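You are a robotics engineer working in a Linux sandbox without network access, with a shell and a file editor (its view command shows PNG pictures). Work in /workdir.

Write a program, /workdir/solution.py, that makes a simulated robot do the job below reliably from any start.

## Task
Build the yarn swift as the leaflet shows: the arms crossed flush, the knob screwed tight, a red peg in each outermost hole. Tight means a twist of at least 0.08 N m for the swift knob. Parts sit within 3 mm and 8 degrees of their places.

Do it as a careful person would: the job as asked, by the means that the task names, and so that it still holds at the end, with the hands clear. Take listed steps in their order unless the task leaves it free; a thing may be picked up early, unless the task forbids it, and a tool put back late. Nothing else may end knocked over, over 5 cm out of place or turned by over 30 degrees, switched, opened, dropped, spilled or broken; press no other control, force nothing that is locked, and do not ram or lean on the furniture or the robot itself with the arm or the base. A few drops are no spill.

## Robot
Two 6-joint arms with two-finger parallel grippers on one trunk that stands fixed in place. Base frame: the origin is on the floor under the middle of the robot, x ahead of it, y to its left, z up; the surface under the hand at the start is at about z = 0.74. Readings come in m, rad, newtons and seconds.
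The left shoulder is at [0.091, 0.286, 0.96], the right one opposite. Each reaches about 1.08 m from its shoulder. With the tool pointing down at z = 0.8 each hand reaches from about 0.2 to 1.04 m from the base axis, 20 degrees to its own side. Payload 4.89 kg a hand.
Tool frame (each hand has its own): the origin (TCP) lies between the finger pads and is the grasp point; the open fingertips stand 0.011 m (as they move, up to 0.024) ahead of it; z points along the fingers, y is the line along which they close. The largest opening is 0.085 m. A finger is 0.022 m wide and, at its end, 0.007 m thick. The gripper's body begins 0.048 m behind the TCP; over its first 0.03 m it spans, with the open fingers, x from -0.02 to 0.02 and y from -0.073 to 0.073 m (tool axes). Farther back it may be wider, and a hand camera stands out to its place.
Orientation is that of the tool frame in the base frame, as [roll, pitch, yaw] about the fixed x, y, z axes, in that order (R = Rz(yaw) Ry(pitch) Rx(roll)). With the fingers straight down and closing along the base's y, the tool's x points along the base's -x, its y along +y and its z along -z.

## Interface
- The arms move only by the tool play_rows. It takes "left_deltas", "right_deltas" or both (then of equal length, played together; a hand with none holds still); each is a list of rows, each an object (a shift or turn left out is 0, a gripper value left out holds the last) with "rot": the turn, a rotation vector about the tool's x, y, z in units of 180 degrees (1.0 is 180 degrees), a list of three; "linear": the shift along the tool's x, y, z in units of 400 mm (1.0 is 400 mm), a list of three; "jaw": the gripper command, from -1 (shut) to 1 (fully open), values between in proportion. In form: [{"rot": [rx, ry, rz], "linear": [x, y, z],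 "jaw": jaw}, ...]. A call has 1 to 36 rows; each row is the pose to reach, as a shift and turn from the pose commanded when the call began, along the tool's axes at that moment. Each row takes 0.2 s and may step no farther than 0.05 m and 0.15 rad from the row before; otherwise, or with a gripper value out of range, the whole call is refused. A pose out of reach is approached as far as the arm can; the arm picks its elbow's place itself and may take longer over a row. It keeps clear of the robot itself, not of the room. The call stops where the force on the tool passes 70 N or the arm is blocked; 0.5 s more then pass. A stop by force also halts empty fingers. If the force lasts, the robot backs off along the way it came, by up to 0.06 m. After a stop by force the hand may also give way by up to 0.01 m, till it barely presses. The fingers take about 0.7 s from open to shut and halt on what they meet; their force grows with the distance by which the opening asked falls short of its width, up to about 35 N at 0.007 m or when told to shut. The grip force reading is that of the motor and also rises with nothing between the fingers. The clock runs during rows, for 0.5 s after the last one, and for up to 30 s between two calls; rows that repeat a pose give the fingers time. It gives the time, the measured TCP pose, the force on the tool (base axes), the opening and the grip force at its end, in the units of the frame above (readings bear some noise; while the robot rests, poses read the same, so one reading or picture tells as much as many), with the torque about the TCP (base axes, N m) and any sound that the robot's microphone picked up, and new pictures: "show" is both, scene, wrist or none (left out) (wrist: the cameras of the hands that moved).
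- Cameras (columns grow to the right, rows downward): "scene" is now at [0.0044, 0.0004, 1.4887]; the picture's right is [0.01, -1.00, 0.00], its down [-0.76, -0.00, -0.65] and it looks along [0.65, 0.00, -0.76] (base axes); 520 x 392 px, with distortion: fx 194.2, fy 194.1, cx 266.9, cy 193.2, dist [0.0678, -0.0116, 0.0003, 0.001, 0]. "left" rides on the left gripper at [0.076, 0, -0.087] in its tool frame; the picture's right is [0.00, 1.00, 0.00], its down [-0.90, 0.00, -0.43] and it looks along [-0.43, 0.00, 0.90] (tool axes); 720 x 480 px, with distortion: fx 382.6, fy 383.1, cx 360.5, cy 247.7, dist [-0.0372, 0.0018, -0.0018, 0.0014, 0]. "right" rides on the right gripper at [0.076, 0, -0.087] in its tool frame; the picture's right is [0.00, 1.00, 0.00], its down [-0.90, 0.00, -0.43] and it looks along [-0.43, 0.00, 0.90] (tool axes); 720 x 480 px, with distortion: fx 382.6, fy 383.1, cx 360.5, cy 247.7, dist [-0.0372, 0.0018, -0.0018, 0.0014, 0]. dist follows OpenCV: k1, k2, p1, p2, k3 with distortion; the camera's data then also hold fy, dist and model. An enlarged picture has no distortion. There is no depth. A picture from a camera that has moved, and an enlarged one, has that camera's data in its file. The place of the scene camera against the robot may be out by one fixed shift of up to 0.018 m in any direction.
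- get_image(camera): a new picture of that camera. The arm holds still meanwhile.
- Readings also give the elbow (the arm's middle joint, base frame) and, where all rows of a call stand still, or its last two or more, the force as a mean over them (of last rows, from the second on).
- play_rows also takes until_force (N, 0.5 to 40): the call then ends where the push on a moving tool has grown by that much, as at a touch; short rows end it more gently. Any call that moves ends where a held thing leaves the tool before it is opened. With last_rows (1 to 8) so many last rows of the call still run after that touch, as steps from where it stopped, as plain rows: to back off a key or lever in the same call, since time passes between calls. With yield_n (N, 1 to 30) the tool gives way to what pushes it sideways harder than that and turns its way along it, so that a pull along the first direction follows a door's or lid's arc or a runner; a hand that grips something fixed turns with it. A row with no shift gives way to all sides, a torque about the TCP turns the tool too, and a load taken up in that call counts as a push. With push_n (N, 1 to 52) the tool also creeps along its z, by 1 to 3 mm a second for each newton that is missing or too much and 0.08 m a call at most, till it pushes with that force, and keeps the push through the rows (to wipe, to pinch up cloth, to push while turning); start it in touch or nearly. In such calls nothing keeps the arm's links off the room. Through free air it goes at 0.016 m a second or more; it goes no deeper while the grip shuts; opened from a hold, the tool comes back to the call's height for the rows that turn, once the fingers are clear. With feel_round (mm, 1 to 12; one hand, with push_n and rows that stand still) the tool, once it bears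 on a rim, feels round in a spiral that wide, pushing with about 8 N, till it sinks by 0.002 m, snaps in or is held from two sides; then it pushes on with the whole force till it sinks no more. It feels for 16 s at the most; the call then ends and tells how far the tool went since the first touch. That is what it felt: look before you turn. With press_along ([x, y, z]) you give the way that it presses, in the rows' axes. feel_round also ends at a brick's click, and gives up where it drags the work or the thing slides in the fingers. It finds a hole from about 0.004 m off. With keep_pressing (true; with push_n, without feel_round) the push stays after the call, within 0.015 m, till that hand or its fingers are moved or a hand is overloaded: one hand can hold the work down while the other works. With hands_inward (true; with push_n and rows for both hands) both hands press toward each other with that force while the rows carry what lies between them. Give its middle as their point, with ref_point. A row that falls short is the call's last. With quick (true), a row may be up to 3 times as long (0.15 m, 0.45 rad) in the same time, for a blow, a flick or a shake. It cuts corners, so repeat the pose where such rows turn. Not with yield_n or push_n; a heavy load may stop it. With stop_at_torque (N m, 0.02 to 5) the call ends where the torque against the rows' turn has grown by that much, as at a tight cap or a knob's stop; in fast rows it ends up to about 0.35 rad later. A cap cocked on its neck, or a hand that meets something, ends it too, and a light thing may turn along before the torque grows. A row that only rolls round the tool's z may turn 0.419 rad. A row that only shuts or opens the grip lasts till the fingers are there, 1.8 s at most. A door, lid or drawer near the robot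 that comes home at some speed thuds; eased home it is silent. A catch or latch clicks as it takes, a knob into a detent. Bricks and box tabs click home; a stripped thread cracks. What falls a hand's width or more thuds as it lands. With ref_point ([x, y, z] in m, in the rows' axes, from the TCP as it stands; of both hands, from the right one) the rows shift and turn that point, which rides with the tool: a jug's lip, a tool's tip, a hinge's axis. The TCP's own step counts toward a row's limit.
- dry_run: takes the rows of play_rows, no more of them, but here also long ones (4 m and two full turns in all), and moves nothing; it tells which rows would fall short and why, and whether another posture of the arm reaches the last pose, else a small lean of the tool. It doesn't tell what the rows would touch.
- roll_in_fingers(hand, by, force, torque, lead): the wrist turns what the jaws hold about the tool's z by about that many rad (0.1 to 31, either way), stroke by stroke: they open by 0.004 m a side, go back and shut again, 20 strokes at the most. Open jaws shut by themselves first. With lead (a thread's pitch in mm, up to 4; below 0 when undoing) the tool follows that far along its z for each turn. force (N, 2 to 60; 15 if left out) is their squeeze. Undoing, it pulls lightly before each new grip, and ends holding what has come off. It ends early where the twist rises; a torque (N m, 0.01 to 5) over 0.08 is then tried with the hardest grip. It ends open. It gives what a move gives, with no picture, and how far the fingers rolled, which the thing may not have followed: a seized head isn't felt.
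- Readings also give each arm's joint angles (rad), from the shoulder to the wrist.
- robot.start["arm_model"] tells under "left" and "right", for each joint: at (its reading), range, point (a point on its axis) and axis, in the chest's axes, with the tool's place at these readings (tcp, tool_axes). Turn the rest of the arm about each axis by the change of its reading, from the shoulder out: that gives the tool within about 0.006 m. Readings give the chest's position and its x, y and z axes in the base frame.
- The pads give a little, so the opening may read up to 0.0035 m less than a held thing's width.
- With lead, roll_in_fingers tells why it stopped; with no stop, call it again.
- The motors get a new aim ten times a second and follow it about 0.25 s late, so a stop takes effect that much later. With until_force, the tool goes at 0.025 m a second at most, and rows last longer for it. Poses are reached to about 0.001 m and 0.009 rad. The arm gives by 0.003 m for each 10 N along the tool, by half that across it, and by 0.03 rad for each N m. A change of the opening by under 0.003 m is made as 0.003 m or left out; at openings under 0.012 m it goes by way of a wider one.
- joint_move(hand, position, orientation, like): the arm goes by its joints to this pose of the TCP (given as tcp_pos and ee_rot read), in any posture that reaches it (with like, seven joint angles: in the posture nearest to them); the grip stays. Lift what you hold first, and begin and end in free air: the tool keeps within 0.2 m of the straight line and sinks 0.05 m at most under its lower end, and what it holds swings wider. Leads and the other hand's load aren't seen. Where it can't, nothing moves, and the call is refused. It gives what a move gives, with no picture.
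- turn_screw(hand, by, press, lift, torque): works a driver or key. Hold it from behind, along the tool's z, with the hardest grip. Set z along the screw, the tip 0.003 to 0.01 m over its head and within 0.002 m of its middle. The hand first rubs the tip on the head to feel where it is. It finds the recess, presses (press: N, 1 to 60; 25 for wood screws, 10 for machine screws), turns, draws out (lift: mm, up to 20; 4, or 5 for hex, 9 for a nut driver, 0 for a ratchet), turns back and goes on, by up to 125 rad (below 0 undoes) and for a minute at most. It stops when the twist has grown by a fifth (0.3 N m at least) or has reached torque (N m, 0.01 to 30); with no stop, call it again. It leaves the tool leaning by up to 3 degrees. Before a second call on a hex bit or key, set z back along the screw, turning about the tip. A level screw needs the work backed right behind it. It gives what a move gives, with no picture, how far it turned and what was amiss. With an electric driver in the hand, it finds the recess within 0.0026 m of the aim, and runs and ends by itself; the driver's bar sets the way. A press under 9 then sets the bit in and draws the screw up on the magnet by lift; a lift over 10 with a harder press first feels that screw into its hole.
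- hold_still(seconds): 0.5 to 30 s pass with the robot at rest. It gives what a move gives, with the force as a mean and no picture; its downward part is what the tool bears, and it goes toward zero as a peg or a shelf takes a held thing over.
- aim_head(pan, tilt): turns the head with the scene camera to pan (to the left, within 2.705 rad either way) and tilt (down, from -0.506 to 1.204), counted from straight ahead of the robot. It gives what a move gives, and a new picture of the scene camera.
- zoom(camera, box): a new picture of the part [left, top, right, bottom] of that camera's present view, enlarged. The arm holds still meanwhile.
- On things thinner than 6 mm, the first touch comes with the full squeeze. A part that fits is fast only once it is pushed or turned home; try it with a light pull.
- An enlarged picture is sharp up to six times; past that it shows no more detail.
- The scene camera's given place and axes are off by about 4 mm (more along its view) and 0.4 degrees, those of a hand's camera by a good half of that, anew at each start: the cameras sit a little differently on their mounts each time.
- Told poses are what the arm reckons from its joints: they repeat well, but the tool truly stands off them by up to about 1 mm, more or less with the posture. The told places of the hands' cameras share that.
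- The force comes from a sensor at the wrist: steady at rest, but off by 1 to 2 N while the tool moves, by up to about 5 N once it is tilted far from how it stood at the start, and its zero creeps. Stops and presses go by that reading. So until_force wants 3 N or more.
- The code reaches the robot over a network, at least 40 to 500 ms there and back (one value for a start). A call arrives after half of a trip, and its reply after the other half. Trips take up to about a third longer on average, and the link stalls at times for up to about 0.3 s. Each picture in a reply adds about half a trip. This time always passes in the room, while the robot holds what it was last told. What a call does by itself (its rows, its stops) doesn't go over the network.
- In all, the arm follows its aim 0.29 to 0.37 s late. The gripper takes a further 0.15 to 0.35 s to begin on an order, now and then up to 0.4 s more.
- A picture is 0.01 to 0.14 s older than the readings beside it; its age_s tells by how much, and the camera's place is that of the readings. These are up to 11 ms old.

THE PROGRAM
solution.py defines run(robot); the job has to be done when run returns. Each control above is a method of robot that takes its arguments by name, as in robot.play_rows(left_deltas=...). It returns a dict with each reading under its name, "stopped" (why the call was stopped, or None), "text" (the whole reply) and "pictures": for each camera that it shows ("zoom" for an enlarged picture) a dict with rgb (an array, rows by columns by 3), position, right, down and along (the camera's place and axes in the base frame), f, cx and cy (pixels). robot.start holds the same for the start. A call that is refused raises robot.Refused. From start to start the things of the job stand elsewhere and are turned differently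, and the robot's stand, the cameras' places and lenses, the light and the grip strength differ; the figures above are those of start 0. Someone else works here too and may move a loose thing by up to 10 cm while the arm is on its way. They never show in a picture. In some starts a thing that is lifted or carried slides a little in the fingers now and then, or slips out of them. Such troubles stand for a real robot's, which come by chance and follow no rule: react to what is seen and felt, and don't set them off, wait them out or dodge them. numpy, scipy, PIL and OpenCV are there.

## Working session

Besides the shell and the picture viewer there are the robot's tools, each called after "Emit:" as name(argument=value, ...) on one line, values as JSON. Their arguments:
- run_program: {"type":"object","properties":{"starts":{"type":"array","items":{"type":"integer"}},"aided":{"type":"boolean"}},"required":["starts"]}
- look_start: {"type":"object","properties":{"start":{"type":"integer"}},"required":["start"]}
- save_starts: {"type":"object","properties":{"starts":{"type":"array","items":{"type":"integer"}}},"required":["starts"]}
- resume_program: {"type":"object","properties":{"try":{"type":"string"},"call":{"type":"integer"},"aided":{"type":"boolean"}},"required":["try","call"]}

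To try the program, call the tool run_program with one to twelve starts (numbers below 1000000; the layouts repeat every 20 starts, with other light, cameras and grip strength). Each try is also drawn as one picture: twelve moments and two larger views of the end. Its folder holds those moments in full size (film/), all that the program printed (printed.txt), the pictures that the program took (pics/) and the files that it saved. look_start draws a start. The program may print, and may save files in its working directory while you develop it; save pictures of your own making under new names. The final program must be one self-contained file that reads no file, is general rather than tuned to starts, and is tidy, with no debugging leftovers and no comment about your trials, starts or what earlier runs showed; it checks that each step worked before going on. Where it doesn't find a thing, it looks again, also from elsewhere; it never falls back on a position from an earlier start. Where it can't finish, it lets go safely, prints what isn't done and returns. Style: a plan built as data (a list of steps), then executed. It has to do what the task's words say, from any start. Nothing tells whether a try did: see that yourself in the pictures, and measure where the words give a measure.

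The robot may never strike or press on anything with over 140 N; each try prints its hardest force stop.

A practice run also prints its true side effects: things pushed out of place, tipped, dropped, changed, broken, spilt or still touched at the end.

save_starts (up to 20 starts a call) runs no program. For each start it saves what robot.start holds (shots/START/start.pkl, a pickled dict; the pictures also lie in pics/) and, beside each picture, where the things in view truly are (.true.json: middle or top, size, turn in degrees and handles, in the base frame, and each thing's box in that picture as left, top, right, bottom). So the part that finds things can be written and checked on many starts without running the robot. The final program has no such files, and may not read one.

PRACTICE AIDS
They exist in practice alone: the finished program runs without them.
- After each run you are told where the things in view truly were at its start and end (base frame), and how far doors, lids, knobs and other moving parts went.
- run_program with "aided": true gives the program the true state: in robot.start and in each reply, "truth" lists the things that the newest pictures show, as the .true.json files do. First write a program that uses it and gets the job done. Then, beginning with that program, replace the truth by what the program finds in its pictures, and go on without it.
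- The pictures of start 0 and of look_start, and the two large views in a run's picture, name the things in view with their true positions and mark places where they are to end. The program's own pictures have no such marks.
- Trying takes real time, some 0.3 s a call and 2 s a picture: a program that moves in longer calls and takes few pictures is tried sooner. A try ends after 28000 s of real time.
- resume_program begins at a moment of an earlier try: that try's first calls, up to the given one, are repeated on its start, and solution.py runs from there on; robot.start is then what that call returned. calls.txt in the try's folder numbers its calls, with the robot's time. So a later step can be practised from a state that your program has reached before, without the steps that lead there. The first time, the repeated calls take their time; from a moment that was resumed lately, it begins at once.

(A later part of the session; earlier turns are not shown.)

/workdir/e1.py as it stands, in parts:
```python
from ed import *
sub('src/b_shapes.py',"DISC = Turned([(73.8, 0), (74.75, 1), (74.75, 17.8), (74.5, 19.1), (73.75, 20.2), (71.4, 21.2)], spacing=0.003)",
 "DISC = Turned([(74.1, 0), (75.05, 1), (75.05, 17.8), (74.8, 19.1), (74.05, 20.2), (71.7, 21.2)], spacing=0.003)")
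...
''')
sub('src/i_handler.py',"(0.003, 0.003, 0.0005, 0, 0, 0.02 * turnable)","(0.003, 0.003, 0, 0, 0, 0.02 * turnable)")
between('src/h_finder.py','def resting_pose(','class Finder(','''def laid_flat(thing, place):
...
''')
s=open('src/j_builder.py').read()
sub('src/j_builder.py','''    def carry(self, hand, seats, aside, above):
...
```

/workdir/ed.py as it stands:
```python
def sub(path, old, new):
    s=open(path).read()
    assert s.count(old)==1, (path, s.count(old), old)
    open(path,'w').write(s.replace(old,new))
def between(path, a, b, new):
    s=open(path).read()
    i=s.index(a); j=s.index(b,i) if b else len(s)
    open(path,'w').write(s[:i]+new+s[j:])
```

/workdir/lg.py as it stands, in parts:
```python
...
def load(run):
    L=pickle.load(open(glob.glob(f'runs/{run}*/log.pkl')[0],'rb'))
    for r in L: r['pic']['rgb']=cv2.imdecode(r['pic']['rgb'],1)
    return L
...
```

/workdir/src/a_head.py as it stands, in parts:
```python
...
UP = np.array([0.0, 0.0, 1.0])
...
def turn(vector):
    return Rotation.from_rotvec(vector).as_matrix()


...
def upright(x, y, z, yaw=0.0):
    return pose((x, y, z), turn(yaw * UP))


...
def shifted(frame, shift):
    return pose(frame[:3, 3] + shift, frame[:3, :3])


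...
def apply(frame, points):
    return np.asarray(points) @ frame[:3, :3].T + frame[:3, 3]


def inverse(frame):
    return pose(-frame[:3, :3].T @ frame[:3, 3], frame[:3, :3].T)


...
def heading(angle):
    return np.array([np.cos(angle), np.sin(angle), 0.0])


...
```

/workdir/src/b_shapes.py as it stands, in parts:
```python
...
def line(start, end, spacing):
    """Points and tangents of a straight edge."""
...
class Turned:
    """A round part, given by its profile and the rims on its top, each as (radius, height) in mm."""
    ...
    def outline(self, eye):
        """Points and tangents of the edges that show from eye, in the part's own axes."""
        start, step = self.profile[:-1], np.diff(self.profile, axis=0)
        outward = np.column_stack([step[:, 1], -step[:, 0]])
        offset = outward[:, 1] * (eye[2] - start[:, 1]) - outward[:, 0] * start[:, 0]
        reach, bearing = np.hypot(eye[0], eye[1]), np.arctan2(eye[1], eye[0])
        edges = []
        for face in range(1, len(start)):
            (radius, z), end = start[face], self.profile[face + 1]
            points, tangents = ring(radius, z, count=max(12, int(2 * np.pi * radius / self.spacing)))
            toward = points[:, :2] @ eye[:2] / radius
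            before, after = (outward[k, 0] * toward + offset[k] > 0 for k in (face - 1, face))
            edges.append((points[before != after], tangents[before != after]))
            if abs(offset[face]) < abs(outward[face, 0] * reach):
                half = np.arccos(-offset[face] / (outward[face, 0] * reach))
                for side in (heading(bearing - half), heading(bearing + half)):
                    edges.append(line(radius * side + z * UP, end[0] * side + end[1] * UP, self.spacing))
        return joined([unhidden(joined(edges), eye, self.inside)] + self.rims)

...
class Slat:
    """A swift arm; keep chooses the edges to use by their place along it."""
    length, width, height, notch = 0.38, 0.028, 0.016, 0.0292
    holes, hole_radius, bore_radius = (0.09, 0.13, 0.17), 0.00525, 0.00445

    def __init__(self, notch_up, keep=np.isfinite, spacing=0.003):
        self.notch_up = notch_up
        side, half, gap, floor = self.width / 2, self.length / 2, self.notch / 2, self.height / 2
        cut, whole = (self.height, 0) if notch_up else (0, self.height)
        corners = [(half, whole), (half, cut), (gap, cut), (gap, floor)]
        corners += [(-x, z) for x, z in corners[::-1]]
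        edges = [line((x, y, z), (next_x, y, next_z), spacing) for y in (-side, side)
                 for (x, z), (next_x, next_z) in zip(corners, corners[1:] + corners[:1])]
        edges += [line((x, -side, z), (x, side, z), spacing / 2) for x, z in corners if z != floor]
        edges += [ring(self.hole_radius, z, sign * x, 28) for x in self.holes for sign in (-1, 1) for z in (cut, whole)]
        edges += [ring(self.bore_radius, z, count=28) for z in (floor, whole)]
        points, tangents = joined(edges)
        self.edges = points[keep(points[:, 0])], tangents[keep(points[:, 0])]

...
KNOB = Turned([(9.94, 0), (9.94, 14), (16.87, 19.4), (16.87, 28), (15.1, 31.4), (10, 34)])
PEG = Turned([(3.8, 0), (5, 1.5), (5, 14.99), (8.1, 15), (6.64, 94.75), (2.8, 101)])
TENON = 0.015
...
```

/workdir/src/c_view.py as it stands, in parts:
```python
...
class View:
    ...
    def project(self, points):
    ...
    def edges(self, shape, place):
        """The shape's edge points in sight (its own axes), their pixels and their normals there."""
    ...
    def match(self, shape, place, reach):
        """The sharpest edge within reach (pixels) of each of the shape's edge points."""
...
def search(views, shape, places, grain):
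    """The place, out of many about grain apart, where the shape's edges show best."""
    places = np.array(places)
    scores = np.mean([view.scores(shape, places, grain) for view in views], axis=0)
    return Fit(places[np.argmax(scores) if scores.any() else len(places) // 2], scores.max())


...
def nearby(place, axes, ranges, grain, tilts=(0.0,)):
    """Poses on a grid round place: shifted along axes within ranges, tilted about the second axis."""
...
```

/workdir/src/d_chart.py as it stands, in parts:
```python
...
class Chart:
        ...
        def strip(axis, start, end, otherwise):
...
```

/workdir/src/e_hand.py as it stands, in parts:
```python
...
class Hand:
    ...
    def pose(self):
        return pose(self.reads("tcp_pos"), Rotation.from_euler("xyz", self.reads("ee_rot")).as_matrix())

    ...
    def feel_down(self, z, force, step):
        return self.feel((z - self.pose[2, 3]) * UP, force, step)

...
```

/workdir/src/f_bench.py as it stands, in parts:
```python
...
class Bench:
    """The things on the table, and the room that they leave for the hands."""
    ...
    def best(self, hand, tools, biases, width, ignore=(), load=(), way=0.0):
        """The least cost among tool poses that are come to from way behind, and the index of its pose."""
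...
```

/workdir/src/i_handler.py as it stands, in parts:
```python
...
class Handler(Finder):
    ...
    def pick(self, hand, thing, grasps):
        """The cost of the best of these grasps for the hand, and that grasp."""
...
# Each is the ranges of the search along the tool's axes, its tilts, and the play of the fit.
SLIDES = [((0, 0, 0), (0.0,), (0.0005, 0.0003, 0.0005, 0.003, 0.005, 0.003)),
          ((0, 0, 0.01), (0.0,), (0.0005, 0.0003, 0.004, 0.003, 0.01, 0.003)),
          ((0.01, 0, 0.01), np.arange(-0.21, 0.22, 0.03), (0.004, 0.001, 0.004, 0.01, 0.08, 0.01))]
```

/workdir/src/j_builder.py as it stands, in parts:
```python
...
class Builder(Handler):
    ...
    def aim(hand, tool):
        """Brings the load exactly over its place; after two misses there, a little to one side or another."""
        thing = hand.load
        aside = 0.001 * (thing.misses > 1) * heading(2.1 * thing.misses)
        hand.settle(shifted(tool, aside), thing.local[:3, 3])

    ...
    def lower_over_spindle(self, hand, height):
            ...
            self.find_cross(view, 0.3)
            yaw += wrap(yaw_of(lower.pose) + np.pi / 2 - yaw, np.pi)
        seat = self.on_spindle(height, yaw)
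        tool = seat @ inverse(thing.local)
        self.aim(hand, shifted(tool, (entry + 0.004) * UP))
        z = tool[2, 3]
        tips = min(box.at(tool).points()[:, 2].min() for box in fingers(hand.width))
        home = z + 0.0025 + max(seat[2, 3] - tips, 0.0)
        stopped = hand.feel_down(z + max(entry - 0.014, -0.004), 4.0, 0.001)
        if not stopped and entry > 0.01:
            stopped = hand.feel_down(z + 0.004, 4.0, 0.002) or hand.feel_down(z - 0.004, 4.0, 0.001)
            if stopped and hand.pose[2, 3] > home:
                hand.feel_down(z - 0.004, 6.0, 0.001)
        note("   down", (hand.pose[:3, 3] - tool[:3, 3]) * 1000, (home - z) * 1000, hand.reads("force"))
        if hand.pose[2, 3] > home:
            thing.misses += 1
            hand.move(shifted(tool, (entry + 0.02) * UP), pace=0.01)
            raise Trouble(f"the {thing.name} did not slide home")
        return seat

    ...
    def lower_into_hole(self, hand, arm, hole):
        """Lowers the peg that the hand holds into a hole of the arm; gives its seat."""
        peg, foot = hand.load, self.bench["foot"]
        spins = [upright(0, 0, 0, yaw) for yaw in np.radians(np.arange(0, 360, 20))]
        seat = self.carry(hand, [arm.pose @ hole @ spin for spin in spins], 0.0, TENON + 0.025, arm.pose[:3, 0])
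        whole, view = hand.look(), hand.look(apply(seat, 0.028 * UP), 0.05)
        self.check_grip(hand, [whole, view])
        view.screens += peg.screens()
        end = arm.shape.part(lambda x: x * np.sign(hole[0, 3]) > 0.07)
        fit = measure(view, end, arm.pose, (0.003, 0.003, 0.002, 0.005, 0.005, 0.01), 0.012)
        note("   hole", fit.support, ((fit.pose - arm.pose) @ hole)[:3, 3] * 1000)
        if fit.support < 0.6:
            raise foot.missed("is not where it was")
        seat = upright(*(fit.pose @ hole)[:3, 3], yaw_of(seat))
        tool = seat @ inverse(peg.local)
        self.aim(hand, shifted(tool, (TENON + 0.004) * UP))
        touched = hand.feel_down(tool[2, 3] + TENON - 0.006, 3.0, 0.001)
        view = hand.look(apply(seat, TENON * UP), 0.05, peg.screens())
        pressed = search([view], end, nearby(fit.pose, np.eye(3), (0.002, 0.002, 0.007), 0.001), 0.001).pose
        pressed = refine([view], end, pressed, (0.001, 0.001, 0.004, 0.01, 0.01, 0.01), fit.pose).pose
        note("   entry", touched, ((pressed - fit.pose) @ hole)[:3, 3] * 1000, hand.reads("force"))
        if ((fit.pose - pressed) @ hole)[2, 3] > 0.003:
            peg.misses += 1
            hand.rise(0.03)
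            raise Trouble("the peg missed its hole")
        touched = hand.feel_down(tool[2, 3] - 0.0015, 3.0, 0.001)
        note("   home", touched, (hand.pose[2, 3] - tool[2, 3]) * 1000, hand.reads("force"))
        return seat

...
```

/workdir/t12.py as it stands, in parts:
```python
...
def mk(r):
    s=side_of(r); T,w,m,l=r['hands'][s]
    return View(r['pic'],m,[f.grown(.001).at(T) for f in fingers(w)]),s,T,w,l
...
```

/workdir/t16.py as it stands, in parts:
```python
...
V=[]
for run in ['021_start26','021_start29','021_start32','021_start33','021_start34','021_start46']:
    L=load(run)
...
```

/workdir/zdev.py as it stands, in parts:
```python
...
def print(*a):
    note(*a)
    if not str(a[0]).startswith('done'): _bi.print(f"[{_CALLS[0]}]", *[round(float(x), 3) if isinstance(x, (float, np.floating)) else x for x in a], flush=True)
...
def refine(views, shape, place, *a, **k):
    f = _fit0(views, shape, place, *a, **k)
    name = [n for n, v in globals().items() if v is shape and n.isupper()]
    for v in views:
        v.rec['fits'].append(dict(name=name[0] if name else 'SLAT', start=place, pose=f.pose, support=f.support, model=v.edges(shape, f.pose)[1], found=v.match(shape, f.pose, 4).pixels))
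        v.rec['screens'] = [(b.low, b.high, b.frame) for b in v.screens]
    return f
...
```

View /workdir/pics/a.png

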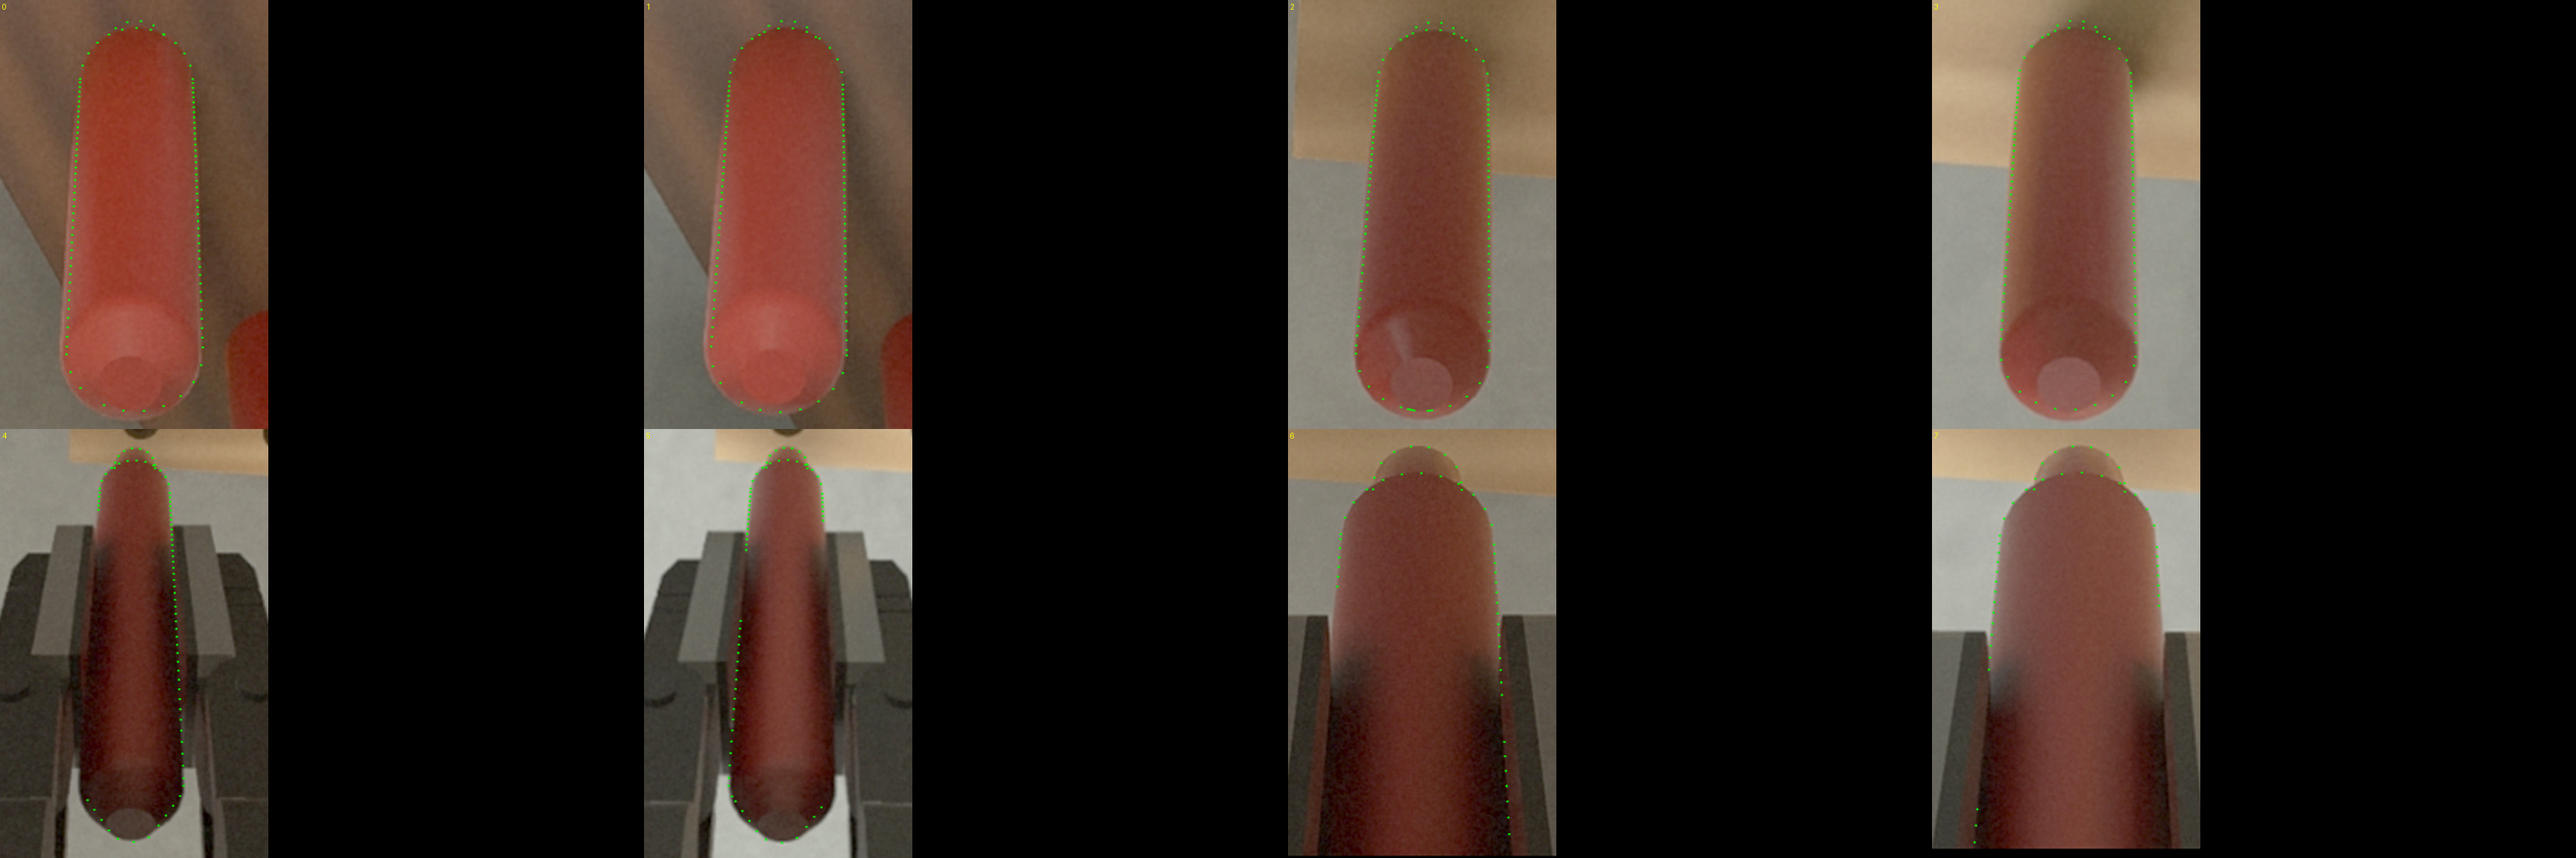

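```bash
cd /workdir && python - <<'EOF'
from ed import *
sub('src/b_shapes.py','''                for side in (heading(bearing - half), heading(bearing + half)):
                    edges.append(line(radius * side + z * UP, end[0] * side + end[1] * UP, self.spacing))''',
'''                spacing = max(self.spacing, (end[1] - z) / 25)
                for side in (heading(bearing - half), heading(bearing + half)):
                    edges.append(line(radius * side + z * UP, end[0] * side + end[1] * UP, spacing))''')
EOF
cat > t17.py <<'EOF'
from t12 import *
V=[]
for run in ['021_start26','021_start29','021_start32','021_start33','021_start34','021_start46']:
    L=load(run)
    for r in L:
        if not r['fits'] or r['fits'][0]['name']!='PEG': continue
        v,s,T,w,l=mk(r); f=r['fits'][0]
        if l: V.append(('handW' if r['pic'].get('dist') is not None else 'handz',v,T@l[1],T))
        else:
            zn=min((.749,.815),key=lambda z:abs(z-f['pose'][2,3])); V.append(('block' if zn<.8 else 'seat',v,upright(*f['pose'][:2,3],zn),T))
V=V[::3]
def peg(p): return Turned([(p[0],0),(p[1],1.5),(p[1],p[2]-.01),(p[3],p[2]),(p[4],p[5]),(p[6],p[7])],spacing=.0006)
def cost(p,show=False):
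    sh=peg(p); c=collections.defaultdict(list)
    for i,(k,v,pl,T) in enumerate(V):
        f=refine([v],sh,pl,(.001,.001,0,.01,.01,0),axes=np.eye(3))
        m=v.match(sh,f.pose,4); n=len(v.edges(sh,f.pose)[0])
        e=np.abs(((v.project(apply(f.pose,m.points))-m.pixels)*m.normals).sum(1))
        c[k].append(np.exp(-(e/.9)**2).sum()/n)
    if show: print({k:round(np.mean(x),3) for k,x in c.items()})
    return -np.mean([np.mean(x) for x in c.values()])
p=np.array([3.8,5,15,8.1,6.64,94.75,2.8,101]); best=cost(p,True)
for st in (1,.5):
  for i,d in((4,.12),(5,.6),(3,.1),(7,.6),(6,.2),(1,.1),(2,.5)):
    for sg in(1,-1):
        moved=False
        while True:
            q=p.copy(); q[i]+=sg*d*st; c=cost(q)
            if c<best-.001: p,best,moved=q,c,True
            else: break
        if moved: break
  print(p,best)
cost(p,True)
EOF
time python t17.py
```

```text
{'block': np.float64(0.614), 'seat': np.float64(0.557), 'handz': np.float64(0.697), 'handW': np.float64(0.508)}
[  3.8    4.9   14.5    8.     6.76  96.55   2.8  101.  ] -0.6533253054389235
[  3.8    4.9   14.5    7.95   6.76  96.55   2.8  101.  ] -0.6554103083383018
{'block': np.float64(0.604), 'seat': np.float64(0.6), 'handz': np.float64(0.743), 'handW': np.float64(0.675)}
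real	0m37.812s
user	0m37.307s
sys	0m0.362s
```

```bash
cd /workdir && python - <<'EOF'
from ed import *
sub('src/b_shapes.py',"PEG = Turned([(3.8, 0), (5, 1.5), (5, 14.99), (8.1, 15), (6.64, 94.75), (2.8, 101)])","PEG = Turned([(3.8, 0), (4.9, 1.5), (4.9, 14.89), (8, 14.9), (6.78, 96.6), (2.8, 101)], spacing=0.0006)")
EOF
cat > t18.py <<'EOF'
from t12 import *
import types
def cases(pat):
  for d in sorted(glob.glob(pat)):
    L=load(d[5:]); seen=set()
    for i,r in enumerate(L):
        if not r['hands'] or len(r['fits'])<4: continue
        v,s,T,w,l=mk(r)
        if not l or r['fits'][0]['name'] not in('PEG','SLAT','WASHER','COLLAR','KNOB') or l[0] in seen: continue
        seen.add(l[0])
        views=[v]+([mk(L[i-1])[0]] if 'peg' in l[0] else [])
        yield d[-2:],r['call'],l[0],views,T,l[1],Bench()[l[0]].shape
if __name__=='__main__':
  rng=np.random.default_rng(0)
  res=collections.defaultdict(list)
  for run,call,name,views,T,local,shape in cases('runs/021*'):
    axes=T[:3,:3]
    for kind in ('as is','z','tilt'):
        loc=local.copy()
        if kind=='z': loc[2,3]+=rng.choice([-1,1])*rng.uniform(.003,.005)
        if kind=='tilt':
            c=pose((0,0,.015)); loc=c@pose((rng.uniform(-.003,.003),0,rng.uniform(-.003,.003)),turn((0,rng.choice([-1,1])*rng.uniform(.05,.15),0)))@inverse(c)@loc
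        prior=T@loc; fits=[]
        for ranges,tilts,play in SLIDES:
            place=search(views,shape,nearby(prior,axes,ranges,.001,tilts),.001).pose
            fits.append(refine(views,shape,place,play,prior,axes))
        if kind=='as is': ref=fits[0].pose
        res[name.split()[-1],kind].append([f.support for f in fits]+[(axes.T@(f.pose-ref)[:3,3])[0]*1000 for f in fits]+[int(run),call])
  pickle.dump(dict(res),open('/tmp/res.pkl','wb'))
  for k,x in res.items():
    x=np.array(x); pick=np.zeros(len(x),int); best=x[:,0].copy()
    for j in(1,2):
        b=x[:,j]>best+.08; pick[b]=j; best[b]=x[b,j]
    err=x[np.arange(len(x)),3+pick]
    print(k,len(x),'support min/med',x[:,:3].min(0),np.median(x[:,:3],0),'picks',np.bincount(pick,minlength=3),'xerr',np.sort(np.abs(err))[-3:],'gain',np.sort(x[:,1:3].max(1)-x[:,0])[[0,1,-2,-1]])
EOF
time python t18.py
```

```text
('washer', 'as is') 8 support min/med [0.84 0.85 0.86] [0.9  0.91 0.9 ] picks [8 0 0] xerr [0. 0. 0.] gain [-0.01 -0.01  0.02  0.04]
('washer', 'z') 8 support min/med [0.36 0.84 0.87] [0.5  0.91 0.89] picks [0 8 0] xerr [0.08 0.11 0.16] gain [0.37 0.38 0.51 0.55]
('washer', 'tilt') 8 support min/med [0.37 0.48 0.86] [0.47 0.7  0.89] picks [0 2 6] xerr [0.44 1.25 1.51] gain [0.1  0.11 0.5  0.53]
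('arm', 'as is') 16 support min/med [0.34 0.57 0.71] [0.77 0.77 0.87] picks [11  1  4] xerr [1.27 1.29 1.52] gain [-0.01 -0.01  0.33  0.51]
('arm', 'z') 16 support min/med [0.33 0.56 0.72] [0.51 0.77 0.87] picks [ 1 11  4] xerr [1.22 1.3  1.54] gain [0.07 0.09 0.57 0.58]
('arm', 'tilt') 16 support min/med [0.2  0.35 0.73] [0.36 0.48 0.86] picks [ 0  0 16] xerr [0.71 1.26 1.77] gain [0.1  0.22 0.67 0.7 ]
('collar', 'as is') 8 support min/med [0.97 0.97 0.97] [0.99 0.98 0.98] picks [8 0 0] xerr [0. 0. 0.] gain [-0.03  0.    0.02  0.03]
('collar', 'z') 8 support min/med [0.   0.97 0.95] [0.44 0.98 0.99] picks [2 6 0] xerr [0.07 0.43 0.44] gain [-0.02  0.03  0.77  1.  ]
('collar', 'tilt') 8 support min/med [0.   0.76 0.93] [0.78 0.9  0.99] picks [2 2 4] xerr [1.13 1.46 1.95] gain [0.   0.05 0.69 1.  ]
('knob', 'as is') 8 support min/med [0.88 0.86 0.95] [0.92 0.94 0.97] picks [7 0 1] xerr [0.   0.   0.13] gain [0.03 0.05 0.08 0.09]
('knob', 'z') 8 support min/med [0.3  0.86 0.96] [0.65 0.92 0.98] picks [3 4 1] xerr [1.13 1.17 1.22] gain [0.01 0.04 0.68 0.68]
('knob', 'tilt') 8 support min/med [0.29 0.4  0.96] [0.43 0.59 0.98] picks [0 0 8] xerr [0.18 0.83 1.31] gain [0.12 0.33 0.57 0.71]
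('peg', 'as is') 29 support min/med [0.64 0.63 0.56] [0.85 0.85 0.86] picks [28  0  1] xerr [0.  0.  0.6] gain [-0.01 -0.01  0.03  0.17]
('peg', 'z') 29 support min/med [0.23 0.62 0.55] [0.41 0.85 0.86] picks [ 0 26  3] xerr [0.27 0.31 0.66] gain [0.09 0.11 0.58 0.59]
('peg', 'tilt') 29 support min/med [0.19 0.28 0.62] [0.35 0.57 0.86] picks [ 0  1 28] xerr [4.66 5.   5.27] gain [0.09 0.1  0.66 0.71]
real	1m21.175s
user	1m20.777s
sys	0m2.801s
```

```bash
cd /workdir && python - <<'EOF'
import re,glob
for f in sorted(glob.glob('runs/0[12][81]*/notes.txt')):
    ls=[l.strip() for l in open(f) if 'in hand' in l]
    for i in range(0,len(ls),3):
        s=[float(re.search(r' (\d\.\d+) \[',l).group(1)) for l in ls[i:i+3]]
        k=0
        for j in(1,2):
            if s[j]>s[k]+.08:k=j
        if k or ('arm' in ls[i]): print(f[-12:-10],k,s,re.sub(r'\s+',' ',ls[i+(k or 2)]))
EOF
```

```text
25 0 [0.78, 0.77, 0.79] [83] in hand lower arm 0.79 [ 0.181 -0.584 0.726] [-1.066 -6.588 2.536]
25 0 [0.89, 0.89, 0.88] [105] in hand upper arm 0.88 [ 0.033 -0.032 0.197] [ 0.157 -12.715 2.284]
41 2 [0.73, 0.73, 0.86] [98] in hand washer 0.86 [-0.105 -0.673 2.042] [-13.266 -86.006 -0.454]
41 0 [0.74, 0.72, 0.73] [120] in hand lower arm 0.73 [-1.066 -0.393 0.886] [-0.478 -8.996 -0.634]
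41 0 [0.81, 0.83, 0.81] [147] in hand upper arm 0.81 [-0.047 -0.213 0.393] [ -0.419 -15.903 1.38 ]
41 2 [0.0, 0.18, 0.84] [159] in hand upper arm 0.84 [ -0.702 -0.223 -10.503] [ -1.135 274.128 -5.392]
26 0 [0.76, 0.76, 0.76] [89] in hand lower arm 0.76 [-0.26 -0.492 0.259] [-0.217 -6.925 0.926]
26 2 [0.34, 0.71, 0.86] [112] in hand upper arm 0.86 [-0.237 -0.338 3.905] [ -2.508 -77.993 1.515]
29 2 [0.7, 0.57, 0.88] [105] in hand lower arm 0.88 [-1.736 0.677 1.437] [ -2.462 -47.973 -6.701]
29 0 [0.96, 0.96, 0.97] [127] in hand upper arm 0.97 [ 0.198 -0.073 0.019] [ -0.784 -15.103 -1.796]
32 0 [0.72, 0.72, 0.71] [70] in hand lower arm 0.71 [-0.802 0.193 0.462] [ 0.373 -44.48 -5.354]
32 1 [0.63, 0.88, 0.96] [93] in hand upper arm 0.88 [ 1.598 -0.185 0.81 ] [-0.341 -9.139 -0.446]
33 0 [0.77, 0.76, 0.79] [90] in hand lower arm 0.79 [-0.089 0.36 0.202] [ 2.111 -20.802 0.868]
33 0 [0.89, 0.89, 0.89] [113] in hand upper arm 0.89 [0.012 0.022 0.174] [ 0.656 -22.042 -0.407]
34 2 [0.7, 0.67, 0.85] [110] in hand lower arm 0.85 [0.551 0.163 1.045] [ -3.459 -51.951 -4.916]
34 0 [0.94, 0.92, 0.93] [132] in hand upper arm 0.93 [-0.617 0.145 0.607] [ -0.201 -14.641 0.459]
37 2 [0.72, 0.73, 0.86] [98] in hand lower arm 0.86 [-1.578 -0.132 1.295] [ -3.215 -50.161 -6.092]
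37 0 [0.94, 0.93, 0.93] [123] in hand upper arm 0.93 [ 0.385 -0.042 0.033] [ 0.108 -11.136 -0.669]
37 2 [0.8, 0.8, 0.92] [250] in hand third peg 0.92 [-4.464 0.271 -1.047] [ 1.802 -219.378 0.166]
38 0 [0.72, 0.73, 0.74] [74] in hand lower arm 0.74 [0.459 0.298 0.464] [ 2.131 -12.911 1.236]
38 0 [0.94, 0.95, 0.93] [99] in hand upper arm 0.93 [ 0.49 -0.23 0.503] [ 0.149 -13.408 0.043]
38 2 [0.8, 0.8, 0.92] [174] in hand first peg 0.92 [-5.301 0.452 1.813] [ 0.523 -226.659 0.06 ]
38 2 [0.76, 0.74, 0.88] [231] in hand second peg 0.88 [-3.998 0.752 0.613] [ -7.824 -182.484 -0.694]
38 2 [0.72, 0.74, 0.82] [292] in hand second peg 0.82 [-1.708 0.292 3.274] [-6.841 8.659 -1.255]
46 0 [0.77, 0.77, 0.79] [93] in hand lower arm 0.79 [-0.08 0.806 0.204] [ 0.248 -5.888 -2.862]
46 0 [0.91, 0.93, 0.93] [118] in hand upper arm 0.93 [-0.591 -0.268 0.373] [-0.26 -9.05 -0.74]
46 2 [0.57, 0.61, 0.76] [234] in hand second peg 0.76 [-1.288 1.14 0.877] [-15.141 9.468 0.055]
```

View /workdir/runs/021_start38/film.png

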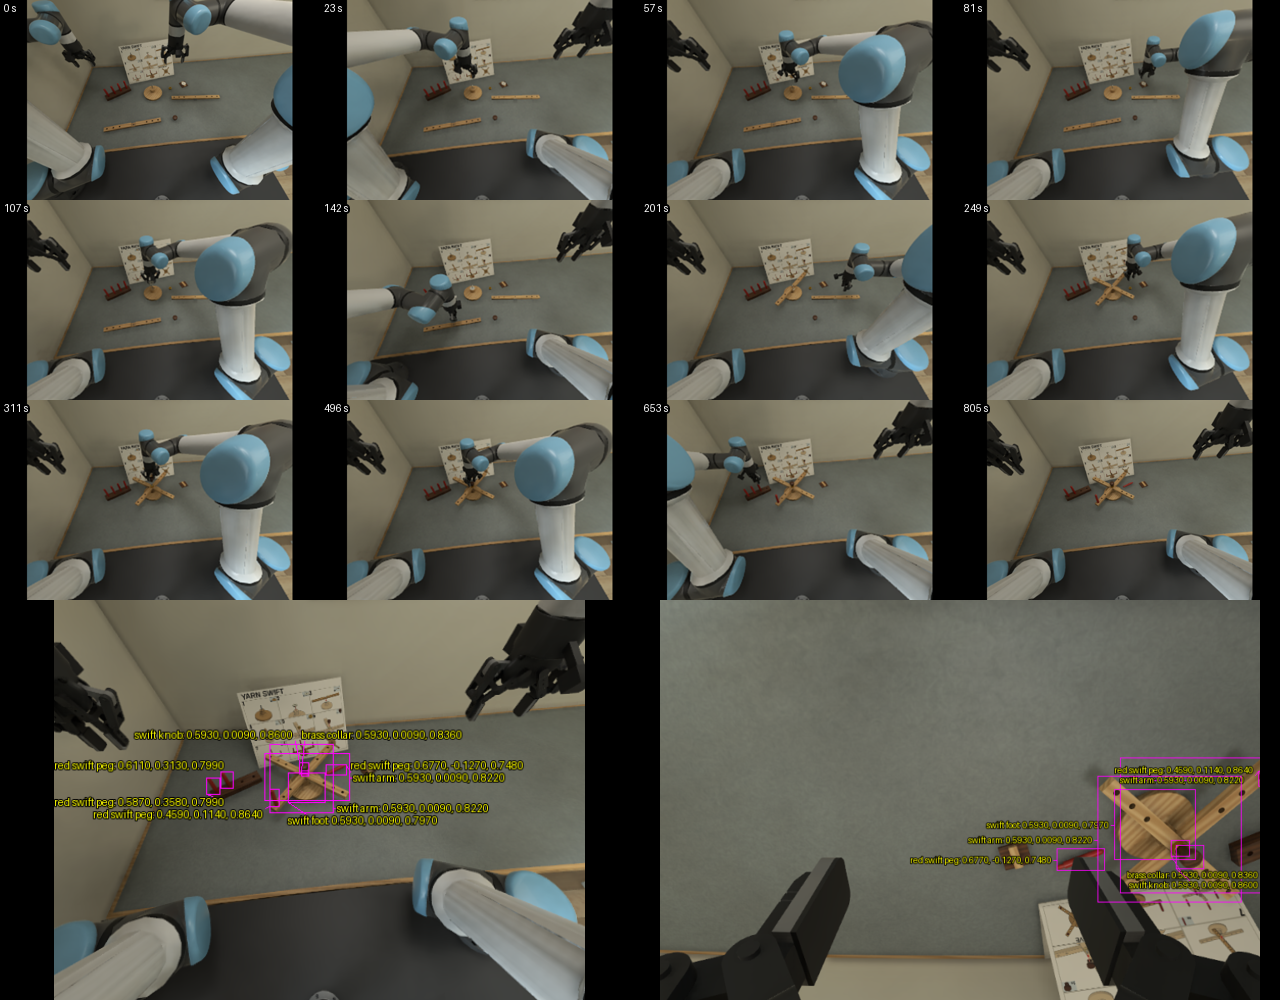

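```bash
cd /workdir && cat > t19.py <<'EOF'
from t18 import *
ims=[]
for run,call,name,views,T,local,shape in cases('runs/021_start3[478]'):
    if name!='lower arm': continue
    v=views[0]; axes=T[:3,:3]; prior=T@local
    for ranges,tilts,play in (SLIDES[0],SLIDES[2]):
        place=search(views,shape,nearby(prior,axes,ranges,.001,tilts),.001).pose
        f=refine(views,shape,place,play,prior,axes)
        px=v.edges(shape,f.pose)[1]; c=v.project(apply(f.pose,(0,0,.008))); sc=2.2
        M=np.array([[sc,0,240-sc*c[0]],[0,sc,360-sc*c[1]]]); im=cv2.warpAffine(v.rgb,M,(480,600),flags=cv2.INTER_CUBIC)
        for u,w in (px@M[:,:2].T+M[:,2]): cv2.circle(im,(int(u*16),int(w*16)),16,(0,255,0),-1,cv2.LINE_AA,4)
        ims.append(im); print(run,f.support)
cv2.imwrite('pics/a.png',np.vstack([np.hstack(ims[0::2]),np.hstack(ims[1::2])])[...,::-1])
EOF
python t19.py
```

```text
34 0.6962962962962963
34 0.8455882352941176
37 0.7196969696969697
37 0.8625954198473282
38 0.7238805970149254
38 0.7388059701492538
```

View /workdir/pics/a.png

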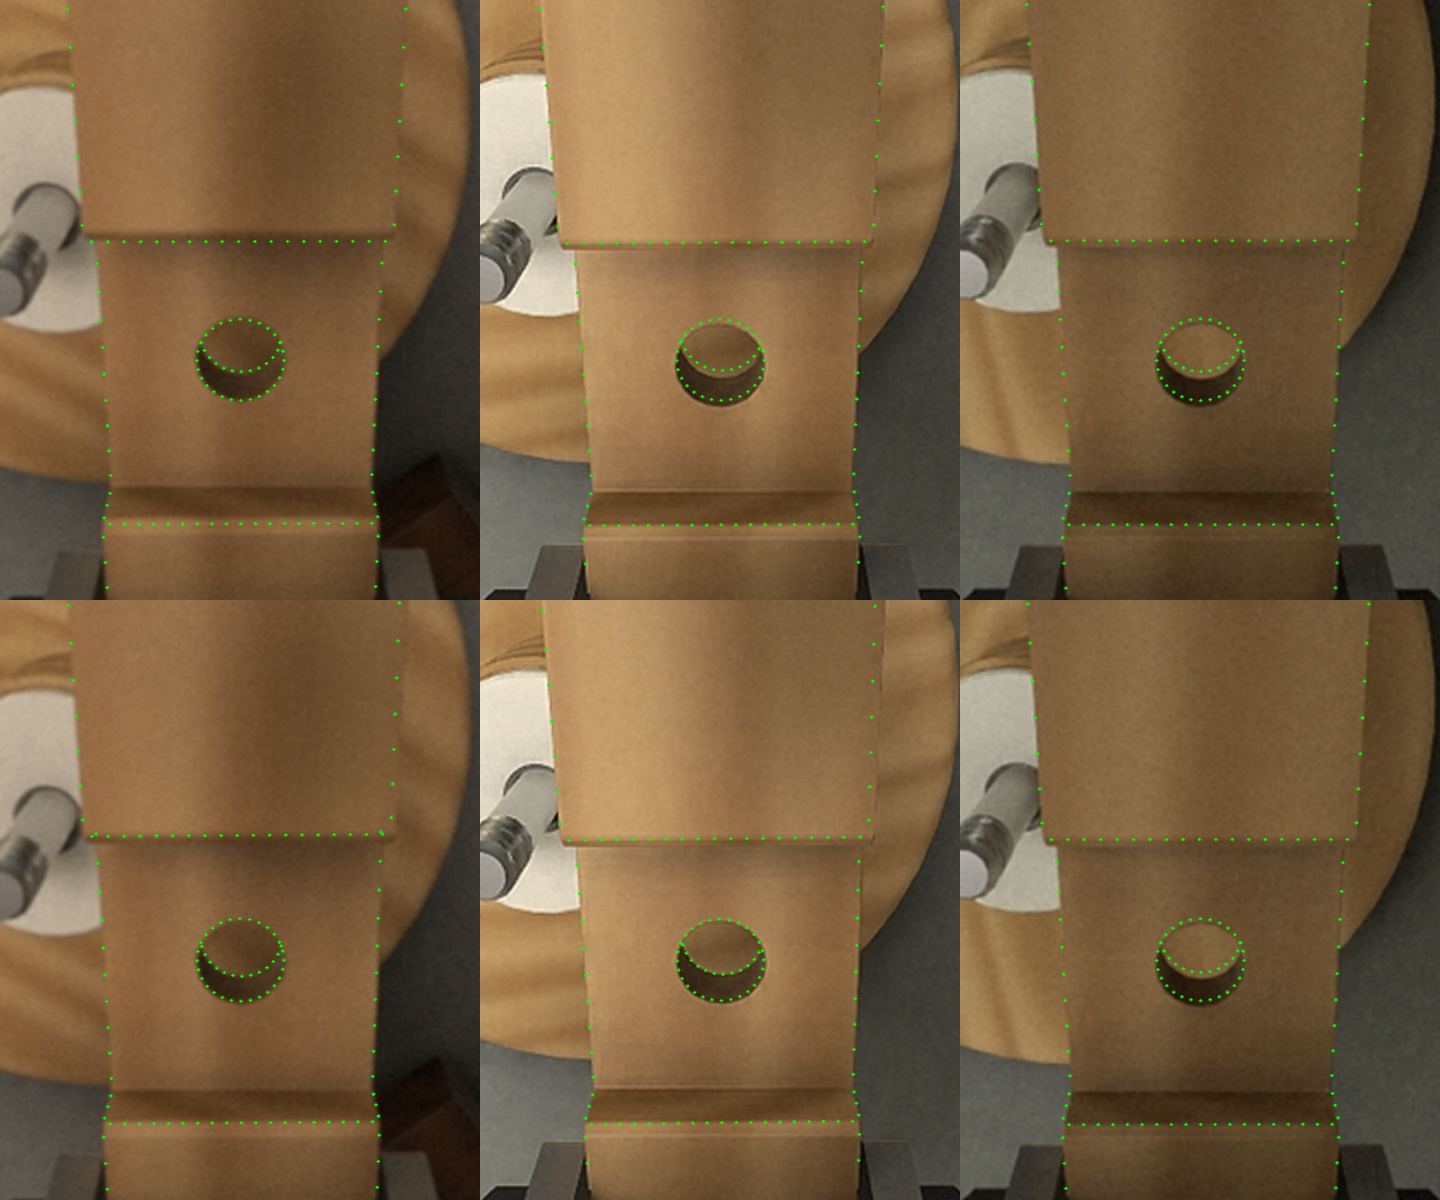

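```bash
cd /workdir && cat > e2.py <<'EOF'
from ed import *
sub('src/b_shapes.py','''    """A swift arm; keep chooses the edges to use by their place along it."""''','''    """A swift arm; keep chooses the edges to use by their place along it (the notch's are bevelled and vague)."""''')
sub('src/b_shapes.py',"keep=np.isfinite, spacing=0.003","keep=lambda x: np.abs(np.abs(x) - 0.015) > 0.001, spacing=0.003")
sub('src/i_handler.py',"(0.0005, 0.0003, 0.0005, 0.003, 0.005, 0.003)","(0.0007, 0.0005, 0.0005, 0.005, 0.01, 0.003)")
sub('src/i_handler.py',"(0.0005, 0.0003, 0.004, 0.003, 0.01, 0.003)","(0.0007, 0.0005, 0.004, 0.005, 0.01, 0.003)")
sub('src/j_builder.py','''        if not stopped and entry > 0.01:
            stopped = hand.feel_down(z + 0.004, 4.0, 0.002) or hand.feel_down(z - 0.004, 4.0, 0.001)
            if stopped and hand.pose[2, 3] > home:
                hand.feel_down(z - 0.004, 6.0, 0.001)
''','')
sub('src/j_builder.py','''        stopped = hand.feel_down(z + max(entry - 0.014, -0.004), 4.0, 0.001)
''','''        stages = [(entry - 0.014, 0.001), (0.004, 0.002)] if entry > 0.02 else []
        firmly = 4.0 if slat else 8.0
        for level, step in stages + [(-0.004, 0.001)]:
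            if hand.feel_down(z + level, 4.0, step):
                if hand.pose[2, 3] < home or hand.feel_down(z + level, firmly, step):
                    break
''')
sub('src/j_builder.py','''        self.aim(hand, shifted(tool, (TENON + 0.004) * UP))''','''        # Pressed at an arm's end, the swift tips that way, which carries the hole outward.
        outward = 0.0006 * np.sign(hole[0, 3]) * fit.pose[:3, 0]
        self.aim(hand, shifted(tool, (TENON + 0.004) * UP + outward))''')
EOF
python e2.py; sed -i 's/^for k,x in res/for k,x in res/' t18.py; python t18.py | cut -c1-190
```

```text
('washer', 'as is') 8 support min/med [0.84 0.84 0.86] [0.9  0.91 0.9 ] picks [8 0 0] xerr [0. 0. 0.] gain [-0.01 -0.01  0.02  0.03]
('washer', 'z') 8 support min/med [0.35 0.85 0.87] [0.51 0.9  0.89] picks [0 8 0] xerr [0.17 0.19 0.22] gain [0.13 0.16 0.51 0.57]
('washer', 'tilt') 8 support min/med [0.42 0.46 0.86] [0.62 0.73 0.89] picks [1 1 6] xerr [0.34 1.   2.29] gain [0.07 0.11 0.42 0.49]
('arm', 'as is') 16 support min/med [0.33 0.7  0.86] [0.9  0.89 0.91] picks [14  1  1] xerr [0.   0.01 1.78] gain [-0.01  0.    0.33  0.53]
('arm', 'z') 16 support min/med [0.3  0.72 0.85] [0.53 0.9  0.9 ] picks [ 0 14  2] xerr [0.1  0.13 1.93] gain [0.13 0.19 0.55 0.57]
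('arm', 'tilt') 16 support min/med [0.24 0.41 0.86] [0.36 0.52 0.9 ] picks [ 1  0 15] xerr [0.22 0.23 1.88] gain [0.07 0.22 0.64 0.65]
('collar', 'as is') 8 support min/med [0.97 0.97 0.97] [0.99 0.98 0.98] picks [8 0 0] xerr [0. 0. 0.] gain [-0.03  0.    0.    0.02]
('collar', 'z') 8 support min/med [0.   0.95 0.95] [0.57 0.98 0.99] picks [2 6 0] xerr [0.09 0.6  0.61] gain [0.02 0.05 0.75 1.  ]
('collar', 'tilt') 8 support min/med [0.11 0.81 0.93] [0.79 0.9  0.99] picks [2 1 5] xerr [0.79 1.26 1.45] gain [0.   0.02 0.73 0.89]
('knob', 'as is') 8 support min/med [0.88 0.88 0.95] [0.93 0.96 0.97] picks [7 0 1] xerr [0.   0.   1.17] gain [-0.02  0.    0.06  0.09]
('knob', 'z') 8 support min/med [0.31 0.86 0.96] [0.62 0.94 0.98] picks [3 3 2] xerr [1.3  1.36 1.44] gain [0.03 0.04 0.67 0.68]
('knob', 'tilt') 8 support min/med [0.25 0.41 0.96] [0.49 0.6  0.98] picks [0 0 8] xerr [0.15 0.78 1.26] gain [0.12 0.29 0.53 0.75]
('peg', 'as is') 29 support min/med [0.79 0.75 0.56] [0.86 0.85 0.86] picks [29  0  0] xerr [0. 0. 0.] gain [-0.02 -0.01  0.03  0.03]
('peg', 'z') 29 support min/med [0.28 0.73 0.55] [0.42 0.86 0.86] picks [ 3 24  2] xerr [0.61 2.13 2.13] gain [0.04 0.06 0.56 0.6 ]
('peg', 'tilt') 29 support min/med [0.19 0.29 0.62] [0.42 0.59 0.86] picks [ 1  2 26] xerr [4.98 5.01 5.74] gain [0.07 0.09 0.64 0.71]
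```

```bash
cd /workdir && cat > t20.py <<'EOF'
from t12 import *
def gather(name,noms):
    V=[]
    for d in sorted(glob.glob('runs/021*')):
        for r in load(d[5:]):
            if not r['fits'] or r['fits'][0]['name']!=name: continue
            v,s,T,w,l=mk(r); f=r['fits'][0]
            if l: V.append(('hand',v,T@l[1],T))
            else:
                zn=min(noms,key=lambda z:abs(z-f['pose'][2,3])); V.append((str(zn),v,upright(*f['pose'][:2,3],zn),T))
    return V
def show(V,sh):
    ims=[]
    for kind in sorted({x[0] for x in V}):
        for k,v,p,T in [x for x in V if x[0]==kind][1::4][:2]:
            f=refine([v],sh,p,(.002,.002,0,.01,.01,0),axes=np.eye(3))
            px=v.edges(sh,f.pose)[1]; c=((px.min(0)+px.max(0))/2).astype(int); h=int((px.max(0)-px.min(0)).max()/2+15)
            g=np.clip(255*(v.rgb/255.)**.6,0,255).astype('u1')
            sc=440/(2*h); M=np.array([[sc,0,220-sc*c[0]],[0,sc,220-sc*c[1]]]); im=cv2.warpAffine(g,M,(440,440),flags=cv2.INTER_CUBIC)
            for u,w in (px@M[:,:2].T+M[:,2]): cv2.circle(im,(int(u*16),int(w*16)),12,(0,255,0),-1,cv2.LINE_AA,4)
            ims.append(im)
    cv2.imwrite('pics/a.png',np.vstack([np.hstack(ims[0::2]),np.hstack(ims[1::2])])[...,::-1])
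def cost(V,sh,show=False):
    c=collections.defaultdict(list)
    for i,(k,v,pl,T) in enumerate(V):
        f=refine([v],sh,pl,(.001,.001,0,.01,.01,0),axes=np.eye(3))
        m=v.match(sh,f.pose,4); n=len(v.edges(sh,f.pose)[0])
        e=np.abs(((v.project(apply(f.pose,m.points))-m.pixels)*m.normals).sum(1))
        c[k].append(np.exp(-(e/.9)**2).sum()/n)
    if show: print({k:round(float(np.mean(x)),3) for k,x in c.items()})
    return -np.mean([np.mean(x) for x in c.values()])
def descend(V,make,p,steps):
    p=np.array(p,float); best=cost(V,make(p),True)
    for st in (1,1,.5):
      for i,d in enumerate(steps):
        for sg in(1,-1):
            moved=False
            while d:
                q=p.copy(); q[i]+=sg*d*st; c=cost(V,make(q))
                if c<best-.001: p,best,moved=q,c,True
                else: break
            if moved: break
    print(p); cost(V,make(p),True); return p
if __name__=='__main__':
    V=gather('KNOB',(.74,.843))
    make=lambda p:Turned([(p[0],0),(p[0],p[1]),(p[2],p[3]),(p[2],p[4]),(p[5],p[6]),(p[7],34)])
    p=descend(V,make,[9.94,14,16.87,19.4,28,15.1,31.4,10],[.1,1,.1,.5,.5,.3,.4,1]); show(V,make(p))
    V=gather('COLLAR',(.74,.83)); descend(V,lambda p:Turned([(p[0]-p[1],0),(p[0],p[1]),(p[0],12-p[1]),(p[0]-p[1],12)]),[12.93,1.1],[.05,.2])
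    V=gather('WASHER',(.753,.81)); descend(V,lambda p:Turned([(p[0]-p[1],0),(p[0],p[1]),(p[0],4-p[1]),(p[0]-p[1],4)],rims=[(p[2],p[3])]),[19,.9,4.44,2.5],[.05,.2,.06,.4])
EOF
time python t20.py
```

```text
{'0.74': 0.542, 'hand': 0.732, '0.843': 0.572}
[ 9.94 14.   16.77 19.15 28.   15.1  31.4  10.  ]
{'0.74': 0.676, 'hand': 0.69, '0.843': 0.618}
{'0.74': 0.637, 'hand': 0.704, '0.83': 0.672}
[13.01  1.1 ]
{'0.74': 0.723, 'hand': 0.73, '0.83': 0.795}
{'0.753': 0.734, 'hand': 0.629, '0.81': 0.656}
[19.05  0.8   4.44  2.9 ]
{'0.753': 0.845, 'hand': 0.686, '0.81': 0.718}
real	1m4.871s
user	1m4.363s
sys	0m0.385s
```

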